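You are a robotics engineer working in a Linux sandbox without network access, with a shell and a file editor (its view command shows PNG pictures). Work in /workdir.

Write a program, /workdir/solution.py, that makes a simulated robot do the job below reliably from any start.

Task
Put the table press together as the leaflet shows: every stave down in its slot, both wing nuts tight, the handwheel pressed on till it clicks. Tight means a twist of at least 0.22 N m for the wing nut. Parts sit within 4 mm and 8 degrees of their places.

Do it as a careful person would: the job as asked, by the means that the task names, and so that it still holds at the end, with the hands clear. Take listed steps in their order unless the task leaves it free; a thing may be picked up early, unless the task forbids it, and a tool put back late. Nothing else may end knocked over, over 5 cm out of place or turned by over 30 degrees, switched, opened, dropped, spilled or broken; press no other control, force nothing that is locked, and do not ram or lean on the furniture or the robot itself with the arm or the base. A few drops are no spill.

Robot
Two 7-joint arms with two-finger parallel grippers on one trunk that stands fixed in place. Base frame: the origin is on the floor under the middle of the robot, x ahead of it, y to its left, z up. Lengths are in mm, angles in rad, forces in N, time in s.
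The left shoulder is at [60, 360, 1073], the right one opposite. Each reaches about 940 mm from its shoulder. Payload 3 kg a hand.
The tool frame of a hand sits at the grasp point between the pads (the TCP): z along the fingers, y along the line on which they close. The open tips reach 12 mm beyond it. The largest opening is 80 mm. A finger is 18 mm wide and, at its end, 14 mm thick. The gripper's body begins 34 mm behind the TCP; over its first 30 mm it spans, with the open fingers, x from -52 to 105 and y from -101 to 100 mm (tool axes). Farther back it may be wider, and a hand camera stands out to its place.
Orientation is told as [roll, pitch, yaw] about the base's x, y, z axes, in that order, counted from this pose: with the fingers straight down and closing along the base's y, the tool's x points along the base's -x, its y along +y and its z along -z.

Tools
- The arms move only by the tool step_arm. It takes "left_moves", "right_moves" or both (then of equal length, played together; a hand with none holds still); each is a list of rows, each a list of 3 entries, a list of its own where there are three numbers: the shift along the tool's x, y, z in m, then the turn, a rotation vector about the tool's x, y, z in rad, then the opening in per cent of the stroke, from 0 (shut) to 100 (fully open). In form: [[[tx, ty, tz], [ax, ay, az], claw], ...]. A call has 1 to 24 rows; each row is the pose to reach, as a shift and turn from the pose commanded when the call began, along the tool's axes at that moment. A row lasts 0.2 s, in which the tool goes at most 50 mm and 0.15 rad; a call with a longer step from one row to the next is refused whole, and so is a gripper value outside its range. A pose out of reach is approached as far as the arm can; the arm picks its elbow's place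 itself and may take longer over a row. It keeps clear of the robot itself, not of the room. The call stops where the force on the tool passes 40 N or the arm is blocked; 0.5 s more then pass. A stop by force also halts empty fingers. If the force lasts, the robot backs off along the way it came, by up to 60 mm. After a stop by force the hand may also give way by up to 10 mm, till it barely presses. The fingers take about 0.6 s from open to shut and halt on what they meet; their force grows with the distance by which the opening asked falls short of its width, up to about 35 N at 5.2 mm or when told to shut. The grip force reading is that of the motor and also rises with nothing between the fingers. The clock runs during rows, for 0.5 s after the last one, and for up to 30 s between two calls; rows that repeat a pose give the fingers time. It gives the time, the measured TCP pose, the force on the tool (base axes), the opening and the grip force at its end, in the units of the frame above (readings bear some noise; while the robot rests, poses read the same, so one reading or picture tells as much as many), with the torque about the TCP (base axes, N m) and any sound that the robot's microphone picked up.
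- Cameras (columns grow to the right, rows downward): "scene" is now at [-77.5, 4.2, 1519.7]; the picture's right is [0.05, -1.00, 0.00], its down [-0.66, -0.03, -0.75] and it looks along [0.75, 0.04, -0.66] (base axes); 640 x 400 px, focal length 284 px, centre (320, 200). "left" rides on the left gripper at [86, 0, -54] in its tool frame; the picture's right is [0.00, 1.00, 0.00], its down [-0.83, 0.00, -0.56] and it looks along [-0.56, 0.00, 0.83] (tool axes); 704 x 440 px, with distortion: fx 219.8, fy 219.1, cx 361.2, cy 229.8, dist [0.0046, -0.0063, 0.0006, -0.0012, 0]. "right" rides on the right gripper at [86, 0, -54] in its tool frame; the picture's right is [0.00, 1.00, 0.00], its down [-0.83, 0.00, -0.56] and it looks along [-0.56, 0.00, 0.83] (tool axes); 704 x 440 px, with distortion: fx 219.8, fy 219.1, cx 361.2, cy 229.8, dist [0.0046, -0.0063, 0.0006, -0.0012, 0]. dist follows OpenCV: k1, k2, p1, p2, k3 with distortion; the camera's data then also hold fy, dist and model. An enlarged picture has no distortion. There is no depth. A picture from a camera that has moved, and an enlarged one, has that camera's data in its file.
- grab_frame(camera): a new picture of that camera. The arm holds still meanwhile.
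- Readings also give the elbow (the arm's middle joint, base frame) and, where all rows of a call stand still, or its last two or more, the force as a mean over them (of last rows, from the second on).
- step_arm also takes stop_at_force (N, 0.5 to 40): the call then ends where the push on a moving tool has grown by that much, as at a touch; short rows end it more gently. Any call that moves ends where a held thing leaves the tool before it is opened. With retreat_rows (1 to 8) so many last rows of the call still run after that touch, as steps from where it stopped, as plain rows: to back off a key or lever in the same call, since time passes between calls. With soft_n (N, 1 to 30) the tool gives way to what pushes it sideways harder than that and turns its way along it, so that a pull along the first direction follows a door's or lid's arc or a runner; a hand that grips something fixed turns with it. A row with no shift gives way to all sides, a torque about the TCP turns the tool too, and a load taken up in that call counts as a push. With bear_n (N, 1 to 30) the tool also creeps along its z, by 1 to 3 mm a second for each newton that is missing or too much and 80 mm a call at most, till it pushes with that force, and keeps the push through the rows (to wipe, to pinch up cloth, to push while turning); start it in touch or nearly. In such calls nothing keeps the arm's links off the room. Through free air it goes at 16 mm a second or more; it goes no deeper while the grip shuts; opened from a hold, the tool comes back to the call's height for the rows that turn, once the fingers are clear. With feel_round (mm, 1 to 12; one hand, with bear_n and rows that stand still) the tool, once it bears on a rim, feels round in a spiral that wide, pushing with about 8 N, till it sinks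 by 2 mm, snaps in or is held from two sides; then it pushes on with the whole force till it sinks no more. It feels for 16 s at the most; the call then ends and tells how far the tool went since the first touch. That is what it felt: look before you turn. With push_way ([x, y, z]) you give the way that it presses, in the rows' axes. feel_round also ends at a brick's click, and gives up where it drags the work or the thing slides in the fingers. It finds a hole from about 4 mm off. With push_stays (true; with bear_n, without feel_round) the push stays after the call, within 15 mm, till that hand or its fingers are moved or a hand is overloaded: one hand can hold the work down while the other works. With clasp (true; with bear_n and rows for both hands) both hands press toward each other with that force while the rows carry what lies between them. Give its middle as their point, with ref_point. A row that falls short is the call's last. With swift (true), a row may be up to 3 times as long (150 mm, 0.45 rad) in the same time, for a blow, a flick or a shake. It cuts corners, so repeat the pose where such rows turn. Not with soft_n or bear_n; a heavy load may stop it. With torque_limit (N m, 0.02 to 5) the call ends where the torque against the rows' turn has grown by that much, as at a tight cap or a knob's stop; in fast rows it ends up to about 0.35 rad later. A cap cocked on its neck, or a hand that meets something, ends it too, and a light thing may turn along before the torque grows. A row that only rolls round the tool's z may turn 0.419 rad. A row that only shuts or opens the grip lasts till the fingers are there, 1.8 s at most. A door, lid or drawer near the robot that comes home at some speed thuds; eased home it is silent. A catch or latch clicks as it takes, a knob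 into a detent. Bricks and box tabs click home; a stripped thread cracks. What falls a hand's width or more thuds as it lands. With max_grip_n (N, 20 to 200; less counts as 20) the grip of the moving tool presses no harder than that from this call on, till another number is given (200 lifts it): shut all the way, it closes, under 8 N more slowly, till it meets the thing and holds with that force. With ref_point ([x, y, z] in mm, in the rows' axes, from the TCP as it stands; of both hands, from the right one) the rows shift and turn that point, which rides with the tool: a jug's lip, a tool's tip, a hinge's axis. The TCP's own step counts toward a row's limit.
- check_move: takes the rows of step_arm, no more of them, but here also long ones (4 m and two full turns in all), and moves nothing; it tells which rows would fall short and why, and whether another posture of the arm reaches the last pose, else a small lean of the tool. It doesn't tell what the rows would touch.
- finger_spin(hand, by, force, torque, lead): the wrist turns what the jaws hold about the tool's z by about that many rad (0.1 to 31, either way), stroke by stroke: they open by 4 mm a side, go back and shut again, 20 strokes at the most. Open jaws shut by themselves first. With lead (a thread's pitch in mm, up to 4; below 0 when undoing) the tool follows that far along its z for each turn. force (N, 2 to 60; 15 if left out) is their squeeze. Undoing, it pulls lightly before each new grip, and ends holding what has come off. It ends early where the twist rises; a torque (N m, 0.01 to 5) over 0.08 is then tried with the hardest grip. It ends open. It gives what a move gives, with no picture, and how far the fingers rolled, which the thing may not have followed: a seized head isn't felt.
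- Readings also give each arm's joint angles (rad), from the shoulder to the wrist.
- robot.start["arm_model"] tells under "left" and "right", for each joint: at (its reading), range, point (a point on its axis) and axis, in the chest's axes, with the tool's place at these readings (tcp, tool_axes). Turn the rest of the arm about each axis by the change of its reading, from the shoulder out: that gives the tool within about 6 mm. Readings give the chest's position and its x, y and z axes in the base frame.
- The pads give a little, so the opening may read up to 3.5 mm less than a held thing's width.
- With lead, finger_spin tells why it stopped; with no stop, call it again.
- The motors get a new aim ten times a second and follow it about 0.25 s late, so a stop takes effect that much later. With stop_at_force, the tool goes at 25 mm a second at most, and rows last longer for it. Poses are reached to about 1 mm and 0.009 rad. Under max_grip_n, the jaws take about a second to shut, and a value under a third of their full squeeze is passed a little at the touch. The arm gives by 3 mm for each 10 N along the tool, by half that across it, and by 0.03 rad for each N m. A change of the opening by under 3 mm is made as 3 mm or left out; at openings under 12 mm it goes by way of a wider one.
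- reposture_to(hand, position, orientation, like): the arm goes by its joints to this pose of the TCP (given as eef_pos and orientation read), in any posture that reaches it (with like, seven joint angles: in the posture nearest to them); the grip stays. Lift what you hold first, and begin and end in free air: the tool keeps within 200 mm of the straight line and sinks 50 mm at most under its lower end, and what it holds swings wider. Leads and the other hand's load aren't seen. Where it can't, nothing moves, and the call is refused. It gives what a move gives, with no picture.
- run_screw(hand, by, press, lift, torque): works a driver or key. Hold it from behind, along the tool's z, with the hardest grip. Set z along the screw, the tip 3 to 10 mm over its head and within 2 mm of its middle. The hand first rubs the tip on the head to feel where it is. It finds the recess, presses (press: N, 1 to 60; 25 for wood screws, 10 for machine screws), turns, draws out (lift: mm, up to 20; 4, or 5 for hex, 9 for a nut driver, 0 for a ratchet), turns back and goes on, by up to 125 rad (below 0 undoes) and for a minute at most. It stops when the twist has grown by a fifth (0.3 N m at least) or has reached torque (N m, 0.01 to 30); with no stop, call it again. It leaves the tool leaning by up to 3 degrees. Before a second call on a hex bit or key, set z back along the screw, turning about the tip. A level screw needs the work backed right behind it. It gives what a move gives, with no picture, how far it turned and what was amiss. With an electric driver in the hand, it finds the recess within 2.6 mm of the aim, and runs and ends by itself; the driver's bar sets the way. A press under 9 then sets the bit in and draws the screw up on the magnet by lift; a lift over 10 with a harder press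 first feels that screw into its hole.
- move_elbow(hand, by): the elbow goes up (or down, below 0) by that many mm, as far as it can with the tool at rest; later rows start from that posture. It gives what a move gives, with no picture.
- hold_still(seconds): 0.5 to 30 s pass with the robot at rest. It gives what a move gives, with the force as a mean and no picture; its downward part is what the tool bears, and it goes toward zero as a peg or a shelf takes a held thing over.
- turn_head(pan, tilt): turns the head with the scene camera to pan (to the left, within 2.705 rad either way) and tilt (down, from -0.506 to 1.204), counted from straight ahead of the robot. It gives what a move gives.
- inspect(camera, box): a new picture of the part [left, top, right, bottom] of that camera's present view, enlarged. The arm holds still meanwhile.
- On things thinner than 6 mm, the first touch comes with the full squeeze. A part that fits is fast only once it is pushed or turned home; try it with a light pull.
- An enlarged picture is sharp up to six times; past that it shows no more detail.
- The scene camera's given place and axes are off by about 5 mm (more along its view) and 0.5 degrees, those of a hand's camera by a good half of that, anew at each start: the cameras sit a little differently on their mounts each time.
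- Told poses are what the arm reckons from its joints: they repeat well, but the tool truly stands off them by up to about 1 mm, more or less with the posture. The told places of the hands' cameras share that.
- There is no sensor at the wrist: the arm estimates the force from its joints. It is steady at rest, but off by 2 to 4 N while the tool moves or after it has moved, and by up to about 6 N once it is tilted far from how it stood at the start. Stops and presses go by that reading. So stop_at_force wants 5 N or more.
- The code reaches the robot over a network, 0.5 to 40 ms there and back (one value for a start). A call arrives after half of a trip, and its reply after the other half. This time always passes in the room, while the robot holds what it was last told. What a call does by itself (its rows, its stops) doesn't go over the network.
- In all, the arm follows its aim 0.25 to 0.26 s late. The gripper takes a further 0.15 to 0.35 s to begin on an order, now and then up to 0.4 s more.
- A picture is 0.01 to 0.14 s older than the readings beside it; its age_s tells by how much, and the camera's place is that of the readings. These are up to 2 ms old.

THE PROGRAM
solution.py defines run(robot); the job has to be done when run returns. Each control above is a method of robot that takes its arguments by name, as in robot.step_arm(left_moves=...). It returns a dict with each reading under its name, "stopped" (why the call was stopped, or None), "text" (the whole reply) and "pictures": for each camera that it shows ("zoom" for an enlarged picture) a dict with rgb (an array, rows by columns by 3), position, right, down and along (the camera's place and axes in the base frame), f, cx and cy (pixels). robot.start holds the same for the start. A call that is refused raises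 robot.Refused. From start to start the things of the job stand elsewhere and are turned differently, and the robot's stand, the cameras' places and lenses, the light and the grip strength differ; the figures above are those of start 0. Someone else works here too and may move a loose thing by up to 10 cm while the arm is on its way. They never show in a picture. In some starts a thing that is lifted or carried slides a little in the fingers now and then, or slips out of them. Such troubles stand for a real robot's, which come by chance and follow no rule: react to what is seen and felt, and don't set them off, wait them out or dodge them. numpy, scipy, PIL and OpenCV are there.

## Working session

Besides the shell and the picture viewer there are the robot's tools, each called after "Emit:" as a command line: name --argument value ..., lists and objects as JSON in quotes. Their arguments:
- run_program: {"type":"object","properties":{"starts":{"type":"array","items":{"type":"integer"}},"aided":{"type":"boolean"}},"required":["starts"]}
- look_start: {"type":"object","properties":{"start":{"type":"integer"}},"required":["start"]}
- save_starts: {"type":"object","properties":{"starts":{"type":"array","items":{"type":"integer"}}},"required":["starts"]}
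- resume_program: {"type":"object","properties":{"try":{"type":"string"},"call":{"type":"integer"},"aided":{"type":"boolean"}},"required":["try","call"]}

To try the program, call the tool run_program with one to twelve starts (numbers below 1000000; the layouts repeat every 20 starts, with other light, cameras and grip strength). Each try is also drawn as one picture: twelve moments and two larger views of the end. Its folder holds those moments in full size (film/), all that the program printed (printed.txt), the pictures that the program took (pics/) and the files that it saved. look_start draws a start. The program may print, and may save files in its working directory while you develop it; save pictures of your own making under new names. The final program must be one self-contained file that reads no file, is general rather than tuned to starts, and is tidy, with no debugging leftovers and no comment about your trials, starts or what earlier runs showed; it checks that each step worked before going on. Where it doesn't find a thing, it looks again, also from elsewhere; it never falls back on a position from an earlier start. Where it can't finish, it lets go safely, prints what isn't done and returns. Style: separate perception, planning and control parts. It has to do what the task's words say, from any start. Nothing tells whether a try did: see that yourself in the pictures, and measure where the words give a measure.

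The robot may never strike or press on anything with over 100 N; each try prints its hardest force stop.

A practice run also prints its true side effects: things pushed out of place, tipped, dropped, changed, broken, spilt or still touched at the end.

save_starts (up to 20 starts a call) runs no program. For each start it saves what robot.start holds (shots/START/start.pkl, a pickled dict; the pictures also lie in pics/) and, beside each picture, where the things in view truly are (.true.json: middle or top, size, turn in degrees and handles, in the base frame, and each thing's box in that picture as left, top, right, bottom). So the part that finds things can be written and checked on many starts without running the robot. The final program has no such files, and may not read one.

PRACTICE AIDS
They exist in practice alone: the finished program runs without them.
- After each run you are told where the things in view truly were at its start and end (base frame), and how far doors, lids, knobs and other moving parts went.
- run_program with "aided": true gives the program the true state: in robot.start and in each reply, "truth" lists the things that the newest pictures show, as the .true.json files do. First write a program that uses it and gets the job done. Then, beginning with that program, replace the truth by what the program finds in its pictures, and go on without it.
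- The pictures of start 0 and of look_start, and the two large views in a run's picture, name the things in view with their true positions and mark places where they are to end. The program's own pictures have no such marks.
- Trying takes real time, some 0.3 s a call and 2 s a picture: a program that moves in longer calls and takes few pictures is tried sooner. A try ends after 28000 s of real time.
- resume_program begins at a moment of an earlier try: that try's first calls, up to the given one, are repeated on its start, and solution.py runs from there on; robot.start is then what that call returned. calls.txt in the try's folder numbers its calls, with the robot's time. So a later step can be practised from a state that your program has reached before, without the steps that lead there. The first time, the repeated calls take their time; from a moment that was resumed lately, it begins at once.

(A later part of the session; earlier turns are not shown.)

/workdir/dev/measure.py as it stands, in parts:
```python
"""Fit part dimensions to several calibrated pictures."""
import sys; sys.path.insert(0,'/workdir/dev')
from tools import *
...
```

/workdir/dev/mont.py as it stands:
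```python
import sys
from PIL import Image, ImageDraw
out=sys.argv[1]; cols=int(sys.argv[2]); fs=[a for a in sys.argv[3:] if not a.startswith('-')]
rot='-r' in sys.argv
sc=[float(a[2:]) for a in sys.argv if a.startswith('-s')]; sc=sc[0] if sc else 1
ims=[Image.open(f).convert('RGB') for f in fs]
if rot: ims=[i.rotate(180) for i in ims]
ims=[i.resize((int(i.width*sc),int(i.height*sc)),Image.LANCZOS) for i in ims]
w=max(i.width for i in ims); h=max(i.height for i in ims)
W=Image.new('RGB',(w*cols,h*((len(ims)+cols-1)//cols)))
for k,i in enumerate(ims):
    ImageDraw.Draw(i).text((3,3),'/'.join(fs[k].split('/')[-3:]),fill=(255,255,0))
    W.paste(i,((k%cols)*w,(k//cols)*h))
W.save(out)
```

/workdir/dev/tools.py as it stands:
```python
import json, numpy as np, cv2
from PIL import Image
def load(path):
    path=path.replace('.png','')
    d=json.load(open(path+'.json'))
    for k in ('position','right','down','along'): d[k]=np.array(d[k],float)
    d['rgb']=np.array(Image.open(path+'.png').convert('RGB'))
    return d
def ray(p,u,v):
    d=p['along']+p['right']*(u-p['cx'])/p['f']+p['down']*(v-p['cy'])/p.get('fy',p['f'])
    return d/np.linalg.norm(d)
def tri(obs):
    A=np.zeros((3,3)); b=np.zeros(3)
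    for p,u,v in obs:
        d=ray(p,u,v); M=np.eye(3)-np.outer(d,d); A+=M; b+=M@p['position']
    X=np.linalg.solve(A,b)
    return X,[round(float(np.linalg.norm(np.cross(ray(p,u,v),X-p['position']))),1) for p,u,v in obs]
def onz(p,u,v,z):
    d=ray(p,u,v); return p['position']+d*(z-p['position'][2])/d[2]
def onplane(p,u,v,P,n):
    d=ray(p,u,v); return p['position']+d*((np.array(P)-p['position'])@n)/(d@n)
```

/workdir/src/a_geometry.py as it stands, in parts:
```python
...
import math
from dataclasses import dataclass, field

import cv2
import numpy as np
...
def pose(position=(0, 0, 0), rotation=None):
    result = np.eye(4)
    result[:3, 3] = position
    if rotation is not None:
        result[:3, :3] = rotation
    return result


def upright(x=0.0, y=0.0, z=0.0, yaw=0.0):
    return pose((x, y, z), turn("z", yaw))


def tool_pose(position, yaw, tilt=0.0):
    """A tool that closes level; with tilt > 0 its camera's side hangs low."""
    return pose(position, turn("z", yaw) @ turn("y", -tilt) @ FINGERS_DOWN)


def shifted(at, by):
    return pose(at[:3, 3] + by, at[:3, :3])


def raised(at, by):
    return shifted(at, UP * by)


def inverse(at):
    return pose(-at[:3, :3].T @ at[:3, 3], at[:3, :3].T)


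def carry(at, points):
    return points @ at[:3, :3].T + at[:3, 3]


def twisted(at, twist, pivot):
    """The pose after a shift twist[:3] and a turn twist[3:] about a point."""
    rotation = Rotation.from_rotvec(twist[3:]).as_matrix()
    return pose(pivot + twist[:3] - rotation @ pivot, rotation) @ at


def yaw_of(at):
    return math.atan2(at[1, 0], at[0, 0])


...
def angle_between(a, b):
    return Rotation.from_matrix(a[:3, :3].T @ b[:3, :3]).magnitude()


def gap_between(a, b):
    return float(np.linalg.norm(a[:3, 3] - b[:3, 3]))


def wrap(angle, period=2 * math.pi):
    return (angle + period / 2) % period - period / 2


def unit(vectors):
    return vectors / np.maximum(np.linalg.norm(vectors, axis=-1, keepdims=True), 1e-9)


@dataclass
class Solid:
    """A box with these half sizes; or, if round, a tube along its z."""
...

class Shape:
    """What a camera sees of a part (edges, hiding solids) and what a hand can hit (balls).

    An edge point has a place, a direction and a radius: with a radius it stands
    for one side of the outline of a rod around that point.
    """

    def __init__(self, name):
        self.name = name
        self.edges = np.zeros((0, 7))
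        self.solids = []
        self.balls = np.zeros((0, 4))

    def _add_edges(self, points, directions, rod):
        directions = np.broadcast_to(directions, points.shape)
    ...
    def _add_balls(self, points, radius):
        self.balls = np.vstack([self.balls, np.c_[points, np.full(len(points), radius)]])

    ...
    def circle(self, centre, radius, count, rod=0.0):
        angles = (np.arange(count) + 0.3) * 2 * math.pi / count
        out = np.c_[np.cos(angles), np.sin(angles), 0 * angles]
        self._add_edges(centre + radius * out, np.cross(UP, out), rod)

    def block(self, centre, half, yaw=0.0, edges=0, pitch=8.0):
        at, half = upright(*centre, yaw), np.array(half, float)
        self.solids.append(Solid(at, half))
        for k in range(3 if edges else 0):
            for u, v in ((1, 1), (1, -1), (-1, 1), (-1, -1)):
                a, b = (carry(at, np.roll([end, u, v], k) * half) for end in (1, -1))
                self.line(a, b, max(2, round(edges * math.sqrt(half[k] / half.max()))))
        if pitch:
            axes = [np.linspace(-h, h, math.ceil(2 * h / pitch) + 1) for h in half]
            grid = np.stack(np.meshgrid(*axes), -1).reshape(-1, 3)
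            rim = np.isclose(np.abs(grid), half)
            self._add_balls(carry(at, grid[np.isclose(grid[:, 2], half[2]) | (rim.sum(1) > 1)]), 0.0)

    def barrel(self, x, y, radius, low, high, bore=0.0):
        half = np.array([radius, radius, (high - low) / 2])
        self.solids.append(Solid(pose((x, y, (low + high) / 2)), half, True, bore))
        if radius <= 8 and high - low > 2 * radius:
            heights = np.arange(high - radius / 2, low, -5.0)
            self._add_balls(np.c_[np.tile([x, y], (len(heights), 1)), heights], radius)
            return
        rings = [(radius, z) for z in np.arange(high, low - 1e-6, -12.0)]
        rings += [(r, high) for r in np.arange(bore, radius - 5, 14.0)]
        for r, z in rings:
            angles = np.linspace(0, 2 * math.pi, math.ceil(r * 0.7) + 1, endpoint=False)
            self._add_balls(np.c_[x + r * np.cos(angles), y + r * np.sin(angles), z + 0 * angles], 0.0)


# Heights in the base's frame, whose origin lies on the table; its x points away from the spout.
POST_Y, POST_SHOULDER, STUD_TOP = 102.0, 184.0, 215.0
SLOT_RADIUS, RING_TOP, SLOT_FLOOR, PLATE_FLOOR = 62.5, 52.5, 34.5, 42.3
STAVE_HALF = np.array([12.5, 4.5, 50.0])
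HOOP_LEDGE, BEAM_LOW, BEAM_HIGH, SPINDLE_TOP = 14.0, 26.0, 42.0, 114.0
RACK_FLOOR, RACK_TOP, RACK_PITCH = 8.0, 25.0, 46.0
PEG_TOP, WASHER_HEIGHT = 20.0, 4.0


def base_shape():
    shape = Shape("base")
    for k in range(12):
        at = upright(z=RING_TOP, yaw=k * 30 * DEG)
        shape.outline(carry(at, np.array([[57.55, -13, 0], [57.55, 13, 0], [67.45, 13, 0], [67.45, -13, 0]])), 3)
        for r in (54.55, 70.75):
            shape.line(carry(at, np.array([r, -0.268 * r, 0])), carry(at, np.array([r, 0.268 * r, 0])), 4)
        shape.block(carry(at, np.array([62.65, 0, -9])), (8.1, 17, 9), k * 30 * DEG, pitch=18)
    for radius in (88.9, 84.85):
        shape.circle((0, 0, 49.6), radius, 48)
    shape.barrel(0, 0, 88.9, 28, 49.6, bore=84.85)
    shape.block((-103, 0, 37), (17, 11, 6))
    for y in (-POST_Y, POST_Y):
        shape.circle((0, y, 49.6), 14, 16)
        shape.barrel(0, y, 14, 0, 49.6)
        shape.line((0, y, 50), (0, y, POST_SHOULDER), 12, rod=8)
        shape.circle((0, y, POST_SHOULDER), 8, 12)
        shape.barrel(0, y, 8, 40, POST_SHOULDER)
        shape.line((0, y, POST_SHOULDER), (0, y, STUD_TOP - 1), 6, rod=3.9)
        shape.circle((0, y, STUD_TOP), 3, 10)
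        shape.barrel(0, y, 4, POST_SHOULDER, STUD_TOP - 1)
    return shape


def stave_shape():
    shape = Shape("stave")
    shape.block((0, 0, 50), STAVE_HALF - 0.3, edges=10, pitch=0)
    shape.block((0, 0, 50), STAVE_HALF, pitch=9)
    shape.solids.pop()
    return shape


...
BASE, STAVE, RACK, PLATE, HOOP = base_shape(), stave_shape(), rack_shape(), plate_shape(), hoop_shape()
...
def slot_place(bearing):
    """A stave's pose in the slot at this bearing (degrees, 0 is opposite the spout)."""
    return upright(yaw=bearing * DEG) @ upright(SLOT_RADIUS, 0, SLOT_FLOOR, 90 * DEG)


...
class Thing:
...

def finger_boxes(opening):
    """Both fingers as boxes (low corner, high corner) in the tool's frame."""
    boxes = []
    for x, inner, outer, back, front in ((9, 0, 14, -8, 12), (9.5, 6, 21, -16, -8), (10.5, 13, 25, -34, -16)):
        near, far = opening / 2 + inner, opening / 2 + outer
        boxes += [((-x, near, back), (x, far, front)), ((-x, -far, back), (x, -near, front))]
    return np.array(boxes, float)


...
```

View /tmp/a.png

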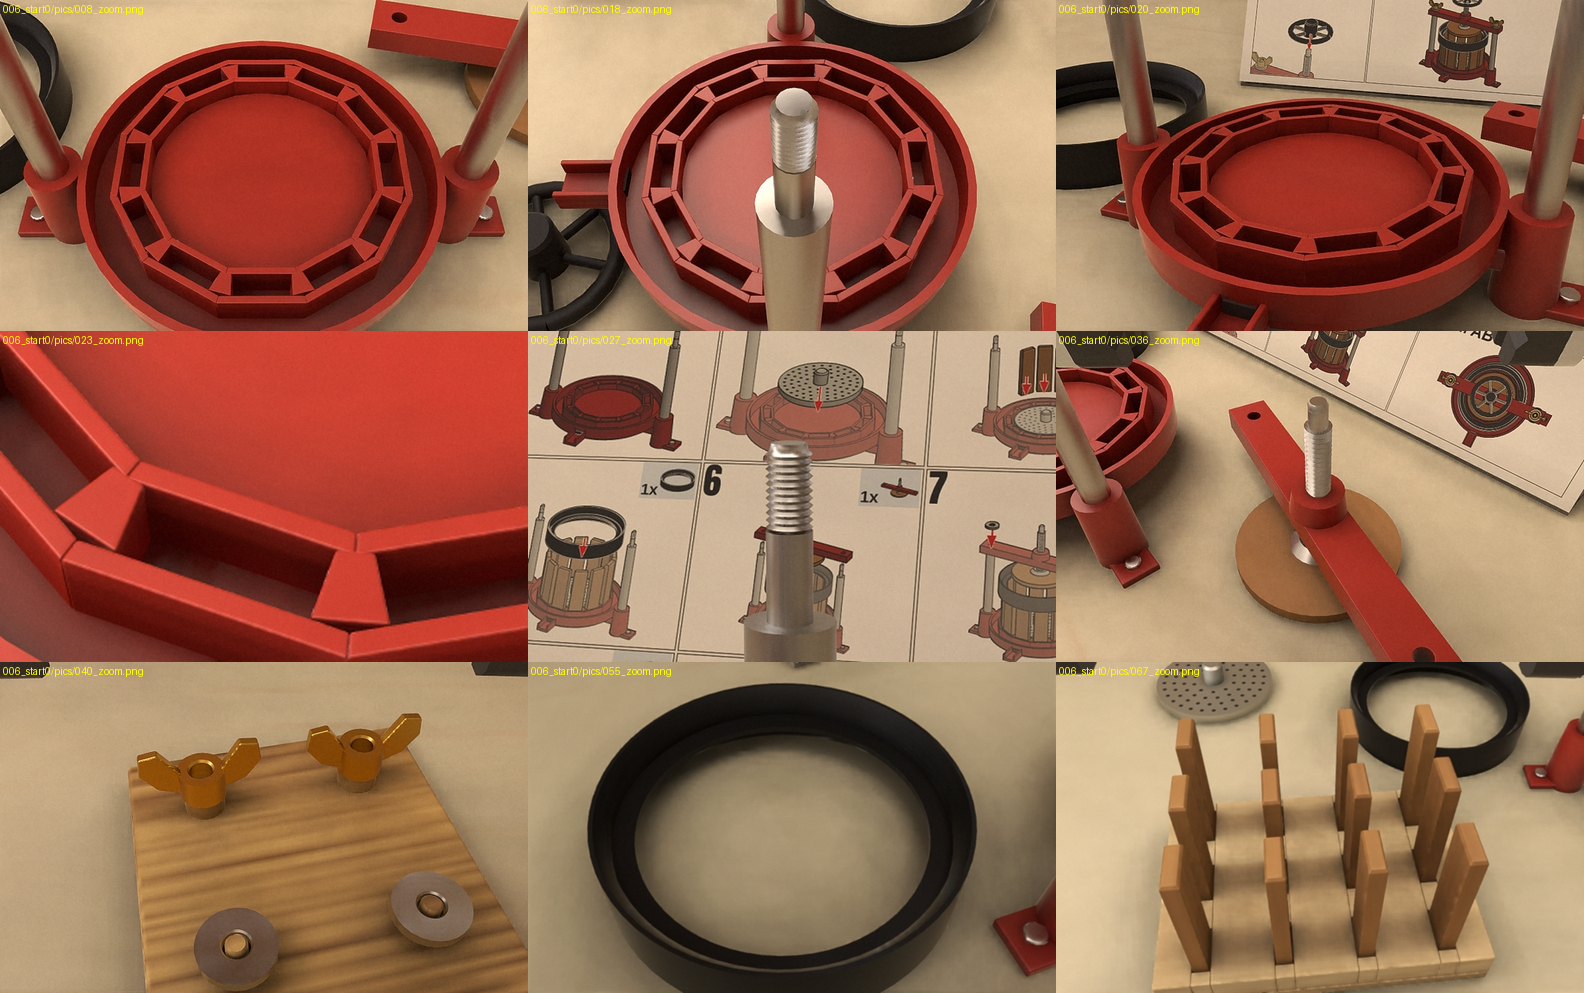

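View /tmp/b.png

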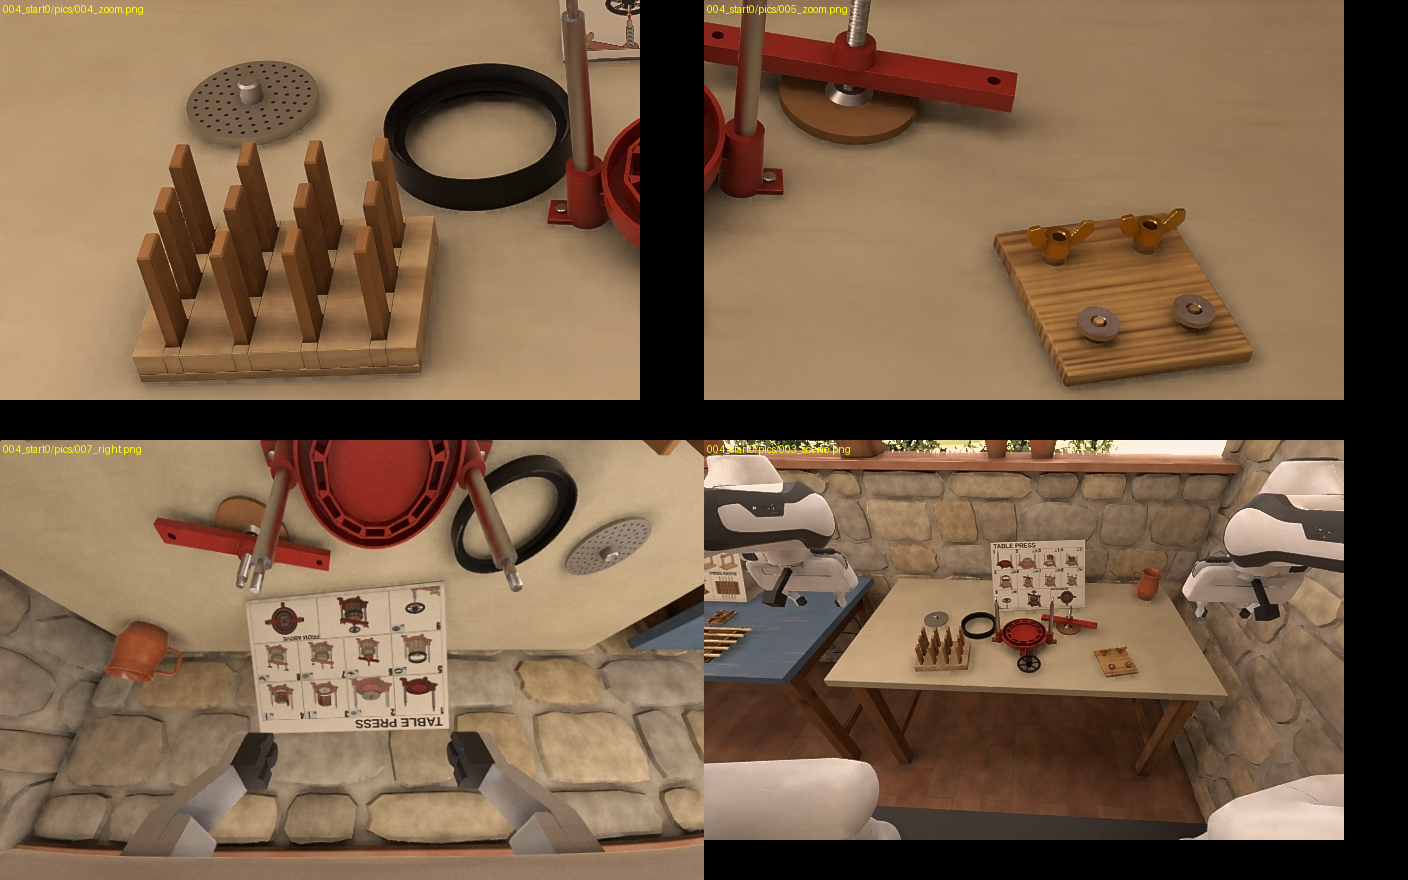

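```bash
cd /workdir; cat runs/004_start0/pics/007_right.json; echo; cat runs/004_start0/pics/008_zoom.json; echo; cat runs/004_start0/pics/004_zoom.json; echo; cat runs/004_start0/pics/003_scene.json; echo; python3 -c "
import pickle
s=pickle.load(open('shots/0/start.pkl','rb'))
print(s.keys()); print(s['arm_model']['right']); print(s['text'][:1500]); print({k:(v if k!='rgb' else 0) for k,v in s['pictures']['scene'].items()})
"; python3 dev/mont.py /tmp/a.png 4 -s0.62 shots/{0..19}/pics/000_scene.png
```

```text
{"position": [657.3, 30.5, 1082.3], "right": [0.0008, 1.0, 0.0043], "down": [0.411, -0.0042, 0.9116], "along": [0.9116, 0.0011, -0.411], "f": 219.8, "cx": 361.2, "cy": 229.8, "fy": 219.1, "dist": [0.0046, -0.0063, 0.0006, -0.0012, 0], "model": "radial", "age_s": 0.032}
{"position": [657.3, 30.4, 1082.2], "right": [0.0007, 1.0, 0.0042], "down": [0.411, -0.0041, 0.9116], "along": [0.9116, 0.0011, -0.411], "f": 1932.2, "cx": 976.5, "cy": 747.8, "age_s": 0.038}
{"position": [-77.6, 4.2, 1519.7], "right": [0.0482, -0.9988, 0.0001], "down": [-0.6618, -0.032, -0.749], "along": [0.7481, 0.036, -0.6626], "f": 1516.0, "cx": 720.0, "cy": 213.3, "age_s": 0.05}
{"position": [-77.5, 4.0, 1519.7], "right": [0.0481, -0.9988, -0.0001], "down": [-0.6619, -0.0318, -0.7489], "along": [0.7481, 0.0361, -0.6627], "f": 284.3, "cx": 320.0, "cy": 200.0, "age_s": 0.043}
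dict_keys(['stopped', 'text', 'clock', 'left_eef_pos', 'left_orientation', 'left_wrist_force', 'left_torque', 'left_gripper_width', 'left_grip_force', 'left_joint angles', 'left_elbow', 'right_eef_pos', 'right_orientation', 'right_wrist_force', 'right_torque', 'right_gripper_width', 'right_grip_force', 'right_joint angles', 'right_elbow', 'chest position', 'chest axes', 'head pan, tilt', 'pictures', 'arm_model'])
{'at': [0.56252, -0.28239, 0.14731, 2.30366, 0.04573, 1.11788, 0.68382], 'range': [[-2.86234, 2.86234], [-1.72788, 1.72788], [-2.86234, 2.86234], [0.10472, 3.03687], [-2.86234, 2.86234], [-0.57596, 3.12414], [-3.64774, 2.07694]], 'point': [[60.0, -360.0, 0.0], [60.0, -360.0, 0.0], [-14.5, -407.0, 303.5], [45.3, -354.9, 326.2], [338.5, -111.0, 232.3], [338.5, -111.0, 232.3], [406.7, -55.4, 125.3]], 'axis': [[0.0, 0.0, 1.0], [-0.5334, 0.8459, 0.0], [-0.2357, -0.1486, 0.9604], [-0.6468, 0.7616, -0.0409], [0.6968, 0.5683, -0.4376], [-0.632, 0.775, 0.0002], [-0.0002, 0.0001, -1.0]], 'slides': [False, False, False, False, False, False, False], 'tcp': [406.6, -55.4, 25.3], 'tool_axes': [[-1.0, -0.0004, 0.0002], [-0.0004, 1.0, 0.0001], [-0.0002, 0.0001, -1.0]]}
clock: 0.0
left_eef_pos: [515.2, 387.8, 1183.7]
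left_orientation: [0.0, 0.0, 0.0]
left_wrist_force: [0.0, 0.0, 0.0]
left_torque: [0.0, 0.0, 0.0]
left_gripper_width: 80.0
left_grip_force: 0.0
left_joint angles: [-0.012, -0.332, -0.042, 2.133, -0.014, 1.339, -0.049]
left_elbow: [35.1, 363.0, 1398.9]
right_eef_pos: [406.7, -55.3, 1098.3]
right_orientation: [0.0, 0.0, 0.0]
right_wrist_force: [0.0, 0.0, 0.0]
right_torque: [0.0, 0.0, 0.0]
right_gripper_width: 80.0
right_grip_force: 0.1
right_joint angles: [0.562, -0.283, 0.147, 2.304, 0.045, 1.119, 0.684]
right_elbow: [44.8, -355.1, 1399.0]
chest position: [0.0, 0.1, 1073.1]
chest axes: [[1.0, 0.0, 0.0], [0.0, 1.0, 0.0], [0.0, 0.0, 1.0]]
head pan, tilt: [0.049, 0.724]
{'position': array([ -77.5,    4.2, 1519.7]), 'right': array([ 0.0481, -0.9988,  0.    ]), 'down': array([-0.6619, -0.0318, -0.7489]), 'along': array([ 0.7481,  0.036 , -0.6627]), 'f': 284.3, 'cx': 320.0, 'cy': 200.0, 'age_s': 0.031, 'rgb': 0}
```

```bash
cd /workdir; cat > src/b_perception.py <<'EOF'


# =============================================================================
# Perception: models are laid over enlarged pictures, edge on edge
# =============================================================================

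CAMERA_IN_TOOL = pose((86, 0, -54), Rotation.from_matrix(
    np.c_[(0, 1, 0), (-0.8268, 0, -0.5625), (-0.5625, 0, 0.8268)]).as_matrix())
ANGLE_BINS = 8


def camera_pose(picture):
    axes = np.c_[picture["right"], picture["down"], picture["along"]]
    return pose(picture["position"], Rotation.from_matrix(axes).as_matrix())


class View:
    """A picture, the place of its camera, and the things that may hide others in it."""

    def __init__(self, picture, mount, screens):
        self.told = camera_pose(picture)
        self.at = self.told @ mount
        self.focal = picture["f"]
        self.centre = np.array([picture["cx"], picture["cy"]]) - 0.5
        self.image = cv2.GaussianBlur(picture["rgb"].astype(np.float32), (0, 0), 1.0)
        self.size = np.array(self.image.shape[1::-1])
        self.screens = screens

    def project(self, points):
        local = (points - self.at[:3, 3]) @ self.at[:3, :3]
        return local[..., :2] / np.maximum(local[..., 2:], 1.0) * self.focal + self.centre

    def holds(self, pixels, border=4):
        return ((pixels > border) & (pixels < self.size - border)).all(-1)

    def pixels_per_mm(self, point):
        return self.focal / max((point - self.at[:3, 3]) @ self.at[:3, 2], 1.0)

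    def unhidden(self, points, things):
        eye = self.at[:3, 3]
        free = np.ones(len(points), bool)
        for thing in things:
            back = inverse(thing.at)
            free &= ~thing.shape.hides(carry(back, points), carry(back, eye))
        return free

    def edges_of(self, thing, at):
        """Points and directions of the edges that the camera would see with the thing at this pose."""
        points, ways, rods = np.split(thing.shape.edges, [3, 6], 1)
        points, ways = carry(at, points), ways @ at[:3, :3].T
        points = points + rods * unit(np.cross(ways, points - self.at[:3, 3]))
        keep = self.holds(self.project(points))
        points, ways = points[keep], ways[keep]
        keep = self.unhidden(points, [Thing(thing.shape, at)] + [t for t in self.screens if t is not thing])
        return points[keep], ways[keep]

    @cached_property
    def slopes(self):
        """For each of several directions, how clearly an edge runs that way at each pixel."""
        dx, dy = (cv2.Sobel(self.image, cv2.CV_32F, k, 1 - k) / 4 for k in (1, 0))
        xx, yy, xy = (dx * dx).sum(2), (dy * dy).sum(2), (dx * dy).sum(2)
        power = np.hypot(xx - yy, 2 * xy) + 1e-6
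        clear = power / (power + self.faint ** 2 * 4)
        angles = np.arange(ANGLE_BINS) * 2 * math.pi / ANGLE_BINS
        return [clear * np.maximum(((yy - xx) * math.cos(a) - 2 * xy * math.sin(a)) / power, 0) ** 3
                for a in angles]

    @cached_property
    def faint(self):
        """The step in colour over two pixels below which an edge is lost in the grain."""
        steps = np.linalg.norm(self.image[::3, 2::3] - self.image[::3, :-2:3], axis=2)
        return max(1.5, 2.0 * float(np.percentile(steps, 35)))

    def spread_slopes(self, reach):
        size = 2 * int(reach) + 1
        disc = cv2.getStructuringElement(cv2.MORPH_ELLIPSE, (size, size))
        maps = np.stack([cv2.blur(cv2.dilate(m.astype(np.float32), disc), (size, size)) for m in self.slopes])
        return np.pad(maps - 0.5 * maps.mean(0), ((0, 0), (1, 1), (1, 1)))

    def nearest_edges(self, pixels, along, reach):
        """How far to the side of each pixel the likeliest edge lies, and how strong that is."""
        across = np.c_[-along[:, 1], along[:, 0]]
        steps = np.arange(-math.ceil(reach) - 1, math.ceil(reach) + 1.1, 0.5)
        profile = 0
        for k in (-2, 0, 2):
            spots = (pixels + k * along)[:, None] + steps[:, None] * across[:, None]
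            profile += cv2.remap(self.image, spots.astype(np.float32), None, cv2.INTER_LINEAR,
                                 borderMode=cv2.BORDER_REPLICATE) / 3
        rise = np.linalg.norm(profile[:, 2:] - profile[:, :-2], axis=2)
        before, here, after, steps = rise[:, :-2], rise[:, 1:-1], rise[:, 2:], steps[2:-2]
        peaks = (here >= after) & (here > before) & (here > self.faint / 2)
        merit = peaks * np.sqrt(here) * np.exp(-0.5 * (steps / (0.6 * reach)) ** 2)
        best = np.arange(len(pixels)), merit.argmax(1)
        bend = np.minimum(before[best] - 2 * here[best] + after[best], -1e-6)
        offset = steps[best[1]] + np.clip(0.25 * (before[best] - after[best]) / bend, -0.5, 0.5)
        return offset, here[best] * peaks[best] / self.faint


@dataclass
class Match:
    """A pose found for a thing; support is the share of its visible edge points that the picture bears out."""
    at: np.ndarray
    support: float = 0.0
    count: int = 0
    doubt: np.ndarray = None


def moved(at, twist, frame):
    """The pose after a shift twist[:3] and a turn twist[3:], both in the given frame."""
    return frame @ pose(twist[:3], Rotation.from_rotvec(twist[3:]).as_matrix()) @ inverse(frame) @ at


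def sweep(view, thing, frame, middle, spans, keep):
    """Tries a grid of twists around the middle one; gives the best few and the grid's half steps."""
    at = moved(thing.at, middle, frame)
    points, ways = view.edges_of(thing, at)
    if len(points) < 8:
        return [middle], np.zeros(6)
    every = math.ceil(len(points) / 160)
    local = carry(inverse(at), np.stack([points, points + ways])[:, ::every])
    arms = carry(inverse(frame), points) - middle[:3]
    levers = np.r_[1, 1, 1, np.sqrt((arms ** 2).sum(1).mean() - (arms ** 2).mean(0))]
    step = 0.8
    while np.prod(2 * np.round(spans * levers / step) + 1) > 5000:
        step *= 1.15
    counts = np.round(spans * levers / step).astype(int)
    axes = [np.arange(-n, n + 1) * step / lever for n, lever in zip(counts, levers)]
    twists = middle + np.stack(np.meshgrid(*axes), -1).reshape(-1, 6)
    turns = frame[:3, :3] @ Rotation.from_rotvec(twists[:, 3:]).as_matrix()
    rest = carry(inverse(frame) @ thing.at, local)
    first, second = (view.project(r @ turns.transpose(0, 2, 1) + carry(frame, twists[:, None, :3])) for r in rest)
    run = second - first
    bins = np.round(np.arctan2(run[..., 1], run[..., 0]) * ANGLE_BINS / math.pi).astype(int) % ANGLE_BINS
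    spots = np.clip(np.round(first).astype(int) + 1, 0, view.size + 1)
    maps = view.spread_slopes(0.5 * step * view.pixels_per_mm(points.mean(0)))
    scores = maps[bins, spots[..., 1], spots[..., 0]].mean(1)
    best = []
    for _ in range(keep):
        best.append(twists[scores.argmax()])
        scores[(np.abs(twists - best[-1]) * levers).max(1) < 2.5 * step] = -1
        if scores.max() < 0:
            break
    return best, np.where(counts > 0, step / levers, 0) * (step > 1.6)


def edge_equations(view, thing, at, frame, reach_mm):
    """Edge offsets in pixels, their weights, and how they change with twists of the thing and the camera."""
    points, ways = view.edges_of(thing, at)
    if len(points) < 6:
        return np.zeros(0), np.zeros(0), np.zeros((0, 12))
    pixels = view.project(points)
    along = unit(view.project(points + ways) - pixels)
    reach = np.clip(reach_mm * view.pixels_per_mm(points.mean(0)), 2.0, 24.0)
    offsets, strength = view.nearest_edges(pixels, along, reach)
    weights = np.minimum(strength / 3, 1) / (1 + (offsets / (0.35 * reach)) ** 2) ** 2
    seen = carry(inverse(view.at), points)
    across = np.c_[-along[:, 1], along[:, 0]]
    pull = np.c_[across, -(across * seen[:, :2]).sum(1) / seen[:, 2]] * view.focal / seen[:, 2:]
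    push = pull @ view.at[:3, :3].T @ frame[:3, :3]
    slopes = np.c_[push, np.cross(carry(inverse(frame), points), push), -pull, -np.cross(seen, pull)]
    return offsets, weights, slopes


def refine(view, thing, frame, twist, spans, reaches=(2.0, 1.5, 1.2, 0.9, 0.7, 0.7)):
    """Draws the model's edges onto the picture's, against springs that hold it to the expected pose."""
    springs = np.diag((2 / spans) ** 2)
    for reach in reaches:
        offsets, weights, slopes = edge_equations(
            view, thing, moved(thing.at, twist, frame), shifted(frame, frame[:3, :3] @ twist[:3]), reach)
        scaled = slopes[:, :6].T * weights / 4
        stiffness = scaled @ slopes[:, :6] + springs
        twist = twist + np.linalg.solve(stiffness, scaled @ offsets - springs @ twist)
    support = float(np.mean(np.minimum(weights / 0.4, 1))) if len(weights) else 0.0
    return Match(moved(thing.at, twist, frame), support, len(weights), np.sqrt(np.diag(np.linalg.inv(stiffness))))


def match(view, thing, spans, frame=None, keep=3):
    """Finds the thing within these spans (3 shifts, 3 turns, in its own or the given frame) of its pose."""
    frame = thing.at if frame is None else frame
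    spans = np.array(spans, float)
    starts, finer = sweep(view, thing, frame, np.zeros(6), spans, keep)
    while finer.any():
        found = [sweep(view, thing, frame, start, finer, 1) for start in starts]
        starts, finer = [f[0][0] for f in found], found[0][1]
    matches = [refine(view, thing, frame, start, spans) for start in [np.zeros(6)] + starts]
    return max(matches, key=lambda m: m.support * min(m.count, 0.8 * matches[0].count + 1))


def calibrate(views, thing):
    """From views of one fixed thing by one camera: its pose, and how the camera sits on its mount."""
    wobbles = np.zeros((len(views), 6))
    mount, at = np.zeros(6), thing.at
    springs = np.diag(np.r_[[10.0] * 3, 0.002, 0.002, 0.1, [3.0] * 3, [0.005] * 3,
                            np.tile([0.3] * 3 + [0.0007] * 3, len(views))] ** -2.0)
    starts = [match(view, thing, (9, 9, 5, 0.01, 0.01, 0.04)).at for view in views]
    for reach in (None, 1.5, 1.0, 0.7, 0.7, 0.7):
        stiffness = springs.copy()
        lean = Rotation.from_matrix(at[:3, :3]).as_rotvec()[:2]
        force = -springs @ np.r_[0, 0, 0, lean, 0, mount, wobbles.ravel()]
        for k, view in enumerate(views):
            view.at = moved(view.told, mount + wobbles[k], view.told)
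            offsets, weights, slopes = edge_equations(view, thing, at if reach else starts[k], at, reach or 0.7)
            if not reach:
                gap = inverse(at) @ starts[k]
                offsets = offsets + slopes[:, :6] @ np.r_[gap[:3, 3], Rotation.from_matrix(gap[:3, :3]).as_rotvec()]
            full = np.zeros((len(offsets), len(force)))
            full[:, :12], full[:, 12 + 6 * k:18 + 6 * k] = slopes, slopes[:, 6:]
            stiffness += (full.T * weights / 4) @ full
            force += full.T @ (weights / 4 * offsets)
        step = np.linalg.solve(stiffness, force)
        at, mount, wobbles = moved(at, step[:6], at), mount + step[6:12], wobbles + step[12:].reshape(-1, 6)
    return at, moved(np.eye(4), mount, np.eye(4))
EOF
python3 - <<'EOF'
s=open('/workdir/src/a_geometry.py').read()
s=s.replace("from dataclasses import dataclass, field\n","from dataclasses import dataclass, field\nfrom functools import cached_property, lru_cache\n")
old=s[s.index("@dataclass\nclass Solid:"):s.index("class Shape:")]
s=s.replace(old,"")
s=s.replace('''        self.solids = []
        self.balls''','''        self.solids = np.zeros((0, 8))
        self.balls''')
s=s.replace('''    for one side of the outline of a rod around that point.
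    """
''','''    for one side of the outline of a rod around that point.  A solid has a middle,
    half sizes, a yaw and a bore: it is a box, or a tube if its bore is 0 or more.
    """
''')
s=s.replace("        self.solids.append(Solid(at, half))\n","        if solid:\n            self.solids = np.vstack([self.solids, np.r_[centre, half, yaw, -1]])\n")
s=s.replace("def block(self, centre, half, yaw=0.0, edges=0, pitch=8.0):","def block(self, centre, half, yaw=0.0, edges=0, pitch=8.0, solid=True):")
s=s.replace('''        half = np.array([radius, radius, (high - low) / 2])
        self.solids.append(Solid(pose((x, y, (low + high) / 2)), half, True, bore))
''','''        self.solids = np.vstack([self.solids, (x, y, (low + high) / 2, radius, radius, (high - low) / 2, 0, bore)])
''')
s=s.replace('''            self._add_balls(np.c_[x + r * np.cos(angles), y + r * np.sin(angles), z + 0 * angles], 0.0)
''','''            self._add_balls(np.c_[x + r * np.cos(angles), y + r * np.sin(angles), z + 0 * angles], 0.0)

    def _in_solids(self, points):
        """The points' x, y and z in each solid's own frame, as arrays of points by solids."""
        x, y, z = (points[:, k, None] - self.solids[:, k] for k in range(3))
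        cos, sin = np.cos(self.solids[:, 6]), np.sin(self.solids[:, 6])
        return np.stack([cos * x + sin * y, cos * y - sin * x, z])

    def distance(self, points):
        """How far each point lies outside the nearest solid."""
        local, half, bore = self._in_solids(points), self.solids[:, 3:6].T[:, None], self.solids[:, 7]
        beyond = np.abs(local) - half
        radius = np.hypot(local[0], local[1])
        beyond[0] = np.where(bore < 0, beyond[0], radius - half[0])
        beyond[1] = np.where(bore < 0, beyond[1], np.where(bore > 0, bore - radius, -99))
        return (np.sqrt((np.maximum(beyond, 0) ** 2).sum(0)) + np.minimum(beyond.max(0), 0)).min(1)

    def hides(self, points, eye, skin=0.4):
        """Which of the points it hides from the eye."""
        start, half, bore = self._in_solids(points), self.solids[:, 3:6].T[:, None] - skin, self.solids[:, 7]
        way = self._in_solids(eye[None]) - start + 1e-9
        ends = np.stack([-half - start, half - start]) / way
        enter, leave = ends.min(0), ends.max(0)
        a, b, c = (way[:2] ** 2).sum(0), (start[:2] * way[:2]).sum(0), (start[:2] ** 2).sum(0)

        def within(radius):
            square = b * b - a * (c - radius ** 2)
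            root = np.sqrt(np.maximum(square, 0))
            return np.where(square > 0, (-b - root) / a, 9), np.where(square > 0, (root - b) / a, -9)

        first, last = within(half[0])
        enter = np.maximum(np.maximum(enter[2], 0), np.where(bore < 0, enter[:2].max(0), first))
        leave = np.minimum(np.minimum(leave[2], 1), np.where(bore < 0, leave[:2].min(0), last))
        first, last = within(bore + skin)
        return ((leave > enter) & ((bore <= 0) | (first > enter) | (last < leave))).any(1)
''')
s=s.replace('''    shape.block((0, 0, 50), STAVE_HALF, pitch=9)
    shape.solids.pop()
''','''    shape.block((0, 0, 50), STAVE_HALF, pitch=9, solid=False)
''')
old=s[s.index("def twisted("):s.index("def yaw_of")]
s=s.replace(old,"")
s=s[:s.index("def finger_boxes")]+'''@lru_cache(maxsize=None)
def hand_shape(opening):
    """The gripper with the arm's last link, in the tool's frame."""
    boxes = [
        ((-20, -102, -52), (20, 102, -34)),         # the body, in three tiers
        ((-25, -104, -72), (25, 104, -52)),
        ((-32, -104, -102), (32, 104, -72)),
        ((-52, -17, -82), (-19, 17, -40)),          # the box on its back
        ((20, -6, -100), (80, 6, -66)),             # the camera's stalk
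        ((76, -13, -84), (107, 13, -48)),           # the camera
        ((-40, -105, -148), (40, 105, -102)),       # cable and handle
        ((-45, -45, -255), (45, 45, -102)),         # the last link
    ]
    for x, inner, outer, back, front in ((9, 0, 14, -8, 12), (9.5, 6, 21, -16, -8), (10.5, 13, 25, -34, -16)):
        near, far = opening / 2 + inner, opening / 2 + outer
        boxes += [((-x, near, back), (x, far, front)), ((-x, -far, back), (x, -near, front))]
    shape = Shape("hand")
    for low, high in np.array(boxes, float):
        shape.block((low + high) / 2, (high - low) / 2, pitch=500)
    return shape


@lru_cache(maxsize=None)
def fingers_shape(opening):
    shape = Shape("fingers")
    shape.solids = hand_shape(opening).solids[-6:] + (0, 0, 0, 1, 1, 1, 0, 0)
    return shape
'''
open('/workdir/src/a_geometry.py','w').write(s)
EOF
cat > dev/build.py <<'EOF'
"""python3 dev/build.py [experiment.py]: writes solution.py; also writes /tmp/press.py (library only)."""
import sys,glob
lib=''.join(open(f).read() for f in sorted(glob.glob('/workdir/src/[a-z]_*.py')))
open('/tmp/press.py','w').write(lib)
if len(sys.argv)>1:
    if sys.argv[1]=='-': sys.exit()
    lib+='\n\n'+open('/workdir/dev/hooks.py').read()+'\n\n'+''.join(open(a).read()+'\n' for a in sys.argv[1:])
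open('/workdir/solution.py','w').write(lib)
EOF
cat > dev/viz.py <<'EOF'
import sys; sys.path.insert(0,'/tmp'); sys.path.insert(0,'/workdir/dev')
from press import *
from tools import load
from PIL import Image
import time
np.set_printoptions(precision=2,suppress=True,linewidth=170)
def overlay(view,pairs,rot=True):
    im=np.clip(view.image,0,255).astype('u1').copy()
    for thing,at in pairs:
        p,w=view.edges_of(thing,at)
        if len(p)==0: continue
        u=view.project(p); al=unit(view.project(p+w)-u)
        off,st=view.nearest_edges(u,al,3)
        for q,o,s in zip(u,off,st):
            cv2.circle(im,(int(q[0]*16),int(q[1]*16)),18,(0,255,0) if s>1 and abs(o)<1.2 else (0,128,255),-1,cv2.LINE_AA,4)
    return im[::-1,::-1] if rot else im
def sheet(ims,out='/tmp/a.png',cols=2,s=1):
    ims=[cv2.resize(i,None,fx=s,fy=s,interpolation=cv2.INTER_AREA) for i in ims]
    h=max(i.shape[0] for i in ims); w=max(i.shape[1] for i in ims)
    W=np.zeros((h*((len(ims)+cols-1)//cols),w*cols,3),'u1')
    for k,i in enumerate(ims): W[k//cols*h:k//cols*h+i.shape[0],k%cols*w:k%cols*w+i.shape[1]]=i
    Image.fromarray(W).save(out)
def show(at): return f"{at[:3,3]} r{np.degrees(Rotation.from_matrix(at[:3,:3]).as_euler('xyz'))}"
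EOF
python3 dev/build.py - ; cat > /tmp/t1.py <<'EOF'
import sys; sys.path.insert(0,'/workdir/dev')
from viz import *
P=lambda n: load(f'/workdir/runs/006_start0/pics/{n:03d}_zoom')
B=Thing(BASE,upright(786,54,740,0.01))
t=time.time()
views=[View(P(n),np.eye(4),[]) for n in (8,11,13,15,18,20)]
for v in views:
    m=match(v,B,(9,9,5,.01,.01,.04)); print(show(m.at),m.support,m.count,v.faint)
print(time.time()-t)
for idx in ((0,1,2,3,4,5),(0,1,2),(0,3,4),(1,2)):
    views=[View(P(n),np.eye(4),[]) for n in np.array((8,11,13,15,18,20))[list(idx)]]
    at,mount=calibrate(views,B); print(show(at),mount[:3,3],Rotation.from_matrix(mount[:3,:3]).as_rotvec()*1e3)
print(time.time()-t)
EOF
python3 /tmp/t1.py
```

```text
[787.62  50.68 742.03] r[-0.1  -0.12  0.1 ] 0.9729646090486122 375 3.0152993202209473
[787.88  51.68 742.07] r[-0.17 -0.03  0.14] 0.9726529838205854 369 2.9602468013763428
[788.17  49.19 742.39] r[ 0.03 -0.25  0.06] 0.9612652256898 373 2.886517286300659
[789.26  48.61 742.02] r[ 0.19 -0.19  0.08] 0.9494251678239471 372 3.0792582035064697
[789.46  48.67 742.18] r[ 0.21 -0.21  0.1 ] 0.9416927578216036 372 3.090259552001953
[787.29  49.69 741.5 ] r[-0.11 -0.14  0.04] 0.9785307454768896 387 2.867690324783325
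2.769740581512451
[789.49  50.5  741.25] r[0.05 0.01 0.05] [-1.03  1.86  1.92] [2.63 2.47 2.69]
[789.52  50.51 741.8 ] r[ 0.02 -0.01  0.07] [-0.99  2.15  1.47] [2.43 2.24 2.05]
[789.53  50.46 741.66] r[ 0.05 -0.02  0.07] [-0.98  2.09  1.47] [2.51 2.25 2.15]
[789.52  50.52 741.84] r[ 0.02 -0.01  0.07] [-1.01  2.16  1.5 ] [2.47 2.25 2.1 ]
9.378928422927856
```

```bash
cd /workdir; cat > src/c_planning.py <<'EOF'


# =============================================================================
# Planning: what an arm can reach, and what it would hit
# =============================================================================

SHOULDERS = {"left": np.array([60.0, 360.0, 1073.0]), "right": np.array([60.0, -360.0, 1073.0])}
ARM_LENGTH, HAND_LENGTH, WRIST_OFFSET = 719.3, 207.0, 88.0
ROLL_MIDDLE = {"left": -45 * DEG, "right": 45 * DEG}
ROLL_RANGE = 164 * DEG


def wrist_of(side, tool):
    """The middle of the wrist, and the direction from the hand's axis to it."""
    axis = tool[:3, 2]
    flange = tool[:3, 3] - HAND_LENGTH * axis
    home = (SHOULDERS[side] - flange) * (1, 1, 0)
    inward = unit(home - (home @ axis) * axis)
    return flange + WRIST_OFFSET * inward, inward


def roll_of(side, tool):
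    """The angle of the arm's last joint, counted from the middle of its range."""
    inward = wrist_of(side, tool)[1]
    return wrap(math.atan2(inward @ tool[:3, 1], inward @ tool[:3, 0]) - ROLL_MIDDLE[side])


def reach_left(side, tool):
    """How many mm the arm could still stretch at this pose; below 0 if it can't take the pose."""
    stretch = np.linalg.norm(wrist_of(side, tool)[0] - SHOULDERS[side])
    return min(ARM_LENGTH - stretch, stretch - 300, (ROLL_RANGE - abs(roll_of(side, tool))) / DEG - 8)


def between(side, start, end, shares):
    """Poses on the way between two, turning the way round that the last joint allows."""
    def parts(tool):
        swing = Rotation.align_vectors([tool[:3, 2]], [-UP])[0]
        yaw = yaw_of(swing.inv().as_matrix() @ tool[:3, :3] @ FINGERS_DOWN)
        out = tool[:3, 3] - HAND_LENGTH * tool[:3, 2] - SHOULDERS[side]
        likely = math.atan2(out[1], out[0]) + ROLL_MIDDLE[side] + roll_of(side, tool)
        return np.r_[tool[:3, 3], swing.as_rotvec(), likely + wrap(yaw - likely)]

    first, last = parts(start), parts(end)
    mixed = first + np.outer(shares, last - first)
    turns = Rotation.from_rotvec(mixed[:, 3:6]) * Rotation.from_rotvec(np.outer(mixed[:, 6], UP))
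    return [pose(p, r @ FINGERS_DOWN) for p, r in zip(mixed[:, :3], turns.as_matrix())]


def sampled(side, corners, shift, angle):
    """Poses along a way through these corners, at most a shift and an angle apart."""
    poses = []
    for start, end in zip(corners, corners[1:]):
        probe = between(side, start, end, np.linspace(0, 1, 5))
        turned = 4 * max(angle_between(a, b) for a, b in zip(probe, probe[1:]))
        count = math.ceil(max(gap_between(start, end) / shift, turned / angle, 1e-6))
        poses += between(side, start, end, np.arange(1, count + 1) / count)
    return poses
EOF
cat > src/d_control.py <<'EOF'


# =============================================================================
# Control: the arms, the grippers and the cameras
# =============================================================================

class Setback(Exception):
    """A step didn't go as planned."""


class Arm:
    """One arm with its gripper and its camera."""

    def __init__(self, body, side):
        self.body, self.side = body, side
        self.opening = 80.0
        self.mount = np.eye(4)

    def reading(self, name):
        return np.array(self.body.reply[f"{self.side}_{name}"])

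    @property
    def tool(self):
        rotation = Rotation.from_euler("xyz", self.reading("orientation")).as_matrix() @ FINGERS_DOWN
        return pose(self.reading("eef_pos"), rotation)

    @property
    def width(self):
        return float(self.reading("gripper_width"))

    @property
    def force(self):
        return self.reading("wrist_force")

    def rows(self, poses, origin):
        back = inverse(origin)
        steps = [back @ p for p in poses]
        return {f"{self.side}_moves": [
            [(s[:3, 3] / 1000).tolist(), Rotation.from_matrix(s[:3, :3]).as_rotvec().tolist(), self.opening / 0.8]
            for s in steps]}

    def play(self, poses, origin=None, **options):
        """Runs through the poses, a row each; gives the reason if it was stopped."""
        origin = self.tool if origin is None else origin
        for k in range(0, len(poses), 24):
            reply = self.body.call("step_arm", **self.rows(poses[k:k + 24], origin), **options)
            if reply["stopped"]:
                return reply["stopped"]
            origin = poses[k:k + 24][-1]
        return None

    def reaches(self, poses):
        poses = poses[::-math.ceil(len(poses) / 24)][::-1]
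        reply = self.body.robot.check_move(**self.rows(poses, self.tool))
        return f"{self.side} hand would fall short" not in reply

    def glide(self, *corners, pace=1.0, **options):
        return self.play(sampled(self.side, [self.tool, *corners], 48 * pace, 0.14 * pace), **options)

    def set_opening(self, opening, **options):
        self.opening = float(np.clip(opening, 0, 80))
        self.play([self.tool], **options)


class Body:
    """The robot, with its latest readings."""

    def __init__(self, robot):
        self.robot = robot
        self.reply = dict(robot.start)
        self.arms = {side: Arm(self, side) for side in SHOULDERS}
        self.lenses = dict(robot.start["pictures"])

    def call(self, name, **arguments):
        reply = getattr(self.robot, name)(**arguments)
        self.reply.update(reply)
        return reply

    def zoom(self, camera, at, points):
        """An enlarged picture that shows these points, from a camera that stands at this pose."""
        lens = self.lenses[camera]
        size = np.array(lens["rgb"].shape[1::-1], float)
        seen = carry(inverse(at), points)
        pixels = seen[:, :2] / np.maximum(seen[:, 2:], 20) * lens["f"] + (lens["cx"], lens["cy"])
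        low, high = np.clip(pixels.min(0), 0, size), np.clip(pixels.max(0), 0, size)
        half = size / 2 * np.clip(((high - low) / size).max(), 1 / 6, 0.9)
        middle = np.clip((low + high) / 2, half, size - half)
        box = np.round(np.r_[middle - half, middle + half]).astype(int).tolist()
        return self.call("inspect", camera=camera, box=box)["pictures"]["zoom"]
EOF
cat > dev/hooks.py <<'EOF'
import time, pickle
np.set_printoptions(precision=2, suppress=True, linewidth=170)
def show(at): return f"{at[:3,3]} r{np.degrees(Rotation.from_matrix(at[:3,:3]).as_euler('xyz'))}"
def err(a, b):
    return f"d{a[:3,3]-b[:3,3]} mrad{Rotation.from_matrix(a[:3,:3]@b[:3,:3].T).as_rotvec()*1e3}"
def status(arm, tag=''):
    r = arm.body.reply
    print(f"{tag} t={r['clock']} p={arm.tool[:3,3]} F={arm.force} T={arm.reading('torque')} w={arm.width} g={arm.reading('grip_force')} stop={r['stopped']}")
def look_pose(target, dist, az, el):
    R = tool_pose((0,0,0), az*DEG, (55.77-el)*DEG)
    c = R @ CAMERA_IN_TOOL
    return shifted(R, np.array(target) - c[:3,2]*dist - c[:3,3])
def around(thing, pad=10):
    p = carry(thing.at, thing.shape.edges[:, :3])
    return np.vstack([p + d for d in np.vstack([np.eye(3), -np.eye(3)]) * pad])
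def snap(arm, points, screens=()):
    pic = arm.body.zoom(arm.side, arm.tool @ CAMERA_IN_TOOL, points)
    return View(pic, arm.mount, list(screens) + [Thing(fingers_shape(round(arm.width)), arm.tool)])
def go(arm, *c, **k):
    assert arm.reaches(sampled(arm.side, [arm.tool, *c], 48, .14)), 'unreachable'
    s = arm.glide(*c, **k)
    if s: status(arm, 'STOP')
    return s
def calib(arm, base, views=((0,55),(-60,55),(30,70))):
    vs = []
    for az, el in views:
        go(arm, look_pose(base.place + (0,0,50), 300, az, el))
        vs.append(snap(arm, carry(base.at, np.array([[x,y,50] for x in (-100,100) for y in (-120,120)]))))
    at, arm.mount = calibrate(vs, base)
    print('calib', arm.side, show(at), show(arm.mount))
    return at
EOF
cat > dev/x1.py <<'EOF'
def run(robot):
    body = Body(robot); L, R = body.arms['left'], body.arms['right']
    go(R, tool_pose((400,-450,1150), 0))
    base = Thing(BASE, upright(788, 52, 740))
    base.at = calib(L, base)
    # convergence
    T = tool_pose((640, 290, 960), 6*DEG)
    go(L, T); print(err(L.tool, T), L.reading('joint angles'), roll_of('left', L.tool))
    for k in range(3):
        L.play([T]); print('corr', err(L.tool, T))
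    body.call('hold_still', seconds=1); print('hold', err(L.tool, T))
    for d in ((0.5,0,0),(0.5,0.5,0),(0.5,0.5,-0.5),(0,0,-30)):
        L.play([shifted(T, d)]); print(d, err(L.tool, shifted(T, d)))
    stave = Thing(STAVE, upright(641, 276, 748, 5.7*DEG))
    go(L, stave.at @ tool_pose((0,0,130), 0))
    v = snap(L, around(stave)); m = match(v, stave, (6,6,2,.04,.04,.1)); print('stave', show(m.at), m.support, m.count, m.doubt)
    stave.at = m.at
    G = stave.at @ tool_pose((0,0,94), 0)
    L.opening = 24; L.play([raised(G, 30)]); L.play([raised(G, 30)]*2); status(L, 'open24')
    go(L, G, pace=.4); L.play([G]); print(err(L.tool, G))
    L.set_opening(0); status(L, 'grip')
    snap(L, L.tool[:3,3] + np.array([[-25,-25,-25],[25,25,25]]))
    grip = inverse(L.tool) @ stave.at; print('grip', show(grip))
    go(L, raised(G, 40), pace=.4); status(L, 'lift')
    go(L, raised(G, 130)); status(L, 'lift')
    held = Thing(STAVE, L.tool @ grip)
    v = snap(L, around(held)); m = match(v, held, (5,.6,5,.02,.15,.03), L.tool); grip = inverse(L.tool) @ m.at
    print('held', show(grip), m.support, m.count, m.doubt)
    for dz in (60, 22):
        goal = base.at @ slot_place(150) @ upright(yaw=math.pi)
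        go(L, raised(goal, dz) @ inverse(grip)); L.play([raised(goal, dz) @ inverse(grip)])
        print(err(L.tool, raised(goal, dz) @ inverse(grip)), L.reading('joint angles'), roll_of('left', L.tool))
        held = Thing(STAVE, L.tool @ grip)
        v = snap(L, np.vstack([around(held)[held.shape.edges[:,2].repeat(1).tolist()*6 < np.array(60)], carry(base.at, np.array([[x,y,50] for x in (-75,75) for y in (-75,75)]))]), [held, base])
        m = match(v, held, (3,.6,3,.02,.05,.03), L.tool); grip = inverse(L.tool) @ m.at
        print('held', show(grip), m.support, m.count, m.doubt)
        m = match(v, base, (2,2,2,.01,.01,.01)); print('base', show(m.at), m.support, m.count, m.doubt); base.at = m.at
    goal = base.at @ slot_place(150) @ upright(yaw=math.pi)
    T = goal @ inverse(grip)
    L.play([raised(T, 20)]); status(L, 'above'); print(err(L.tool, raised(T,20)))
    pickle.dump((L.mount, base.at, grip), open('state.pkl', 'wb'))
    L.glide(raised(T, -6), pace=.06, stop_at_force=8); status(L, 'in'); print(err(L.tool, T)); print(body.reply['text'])
    body.call('hold_still', seconds=.5); status(L, 'hold')
    L.set_opening(20); status(L, 'open')
    go(L, raised(T, 60))
    held.at = goal
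    v = snap(L, around(held, 20), [base]); m = match(v, held, (3,3,8,.05,.05,.05)); print('seated', show(inverse(goal) @ m.at), m.support, m.count, m.doubt)
EOF
python3 dev/build.py dev/x1.py
```

```text
(no output)
```

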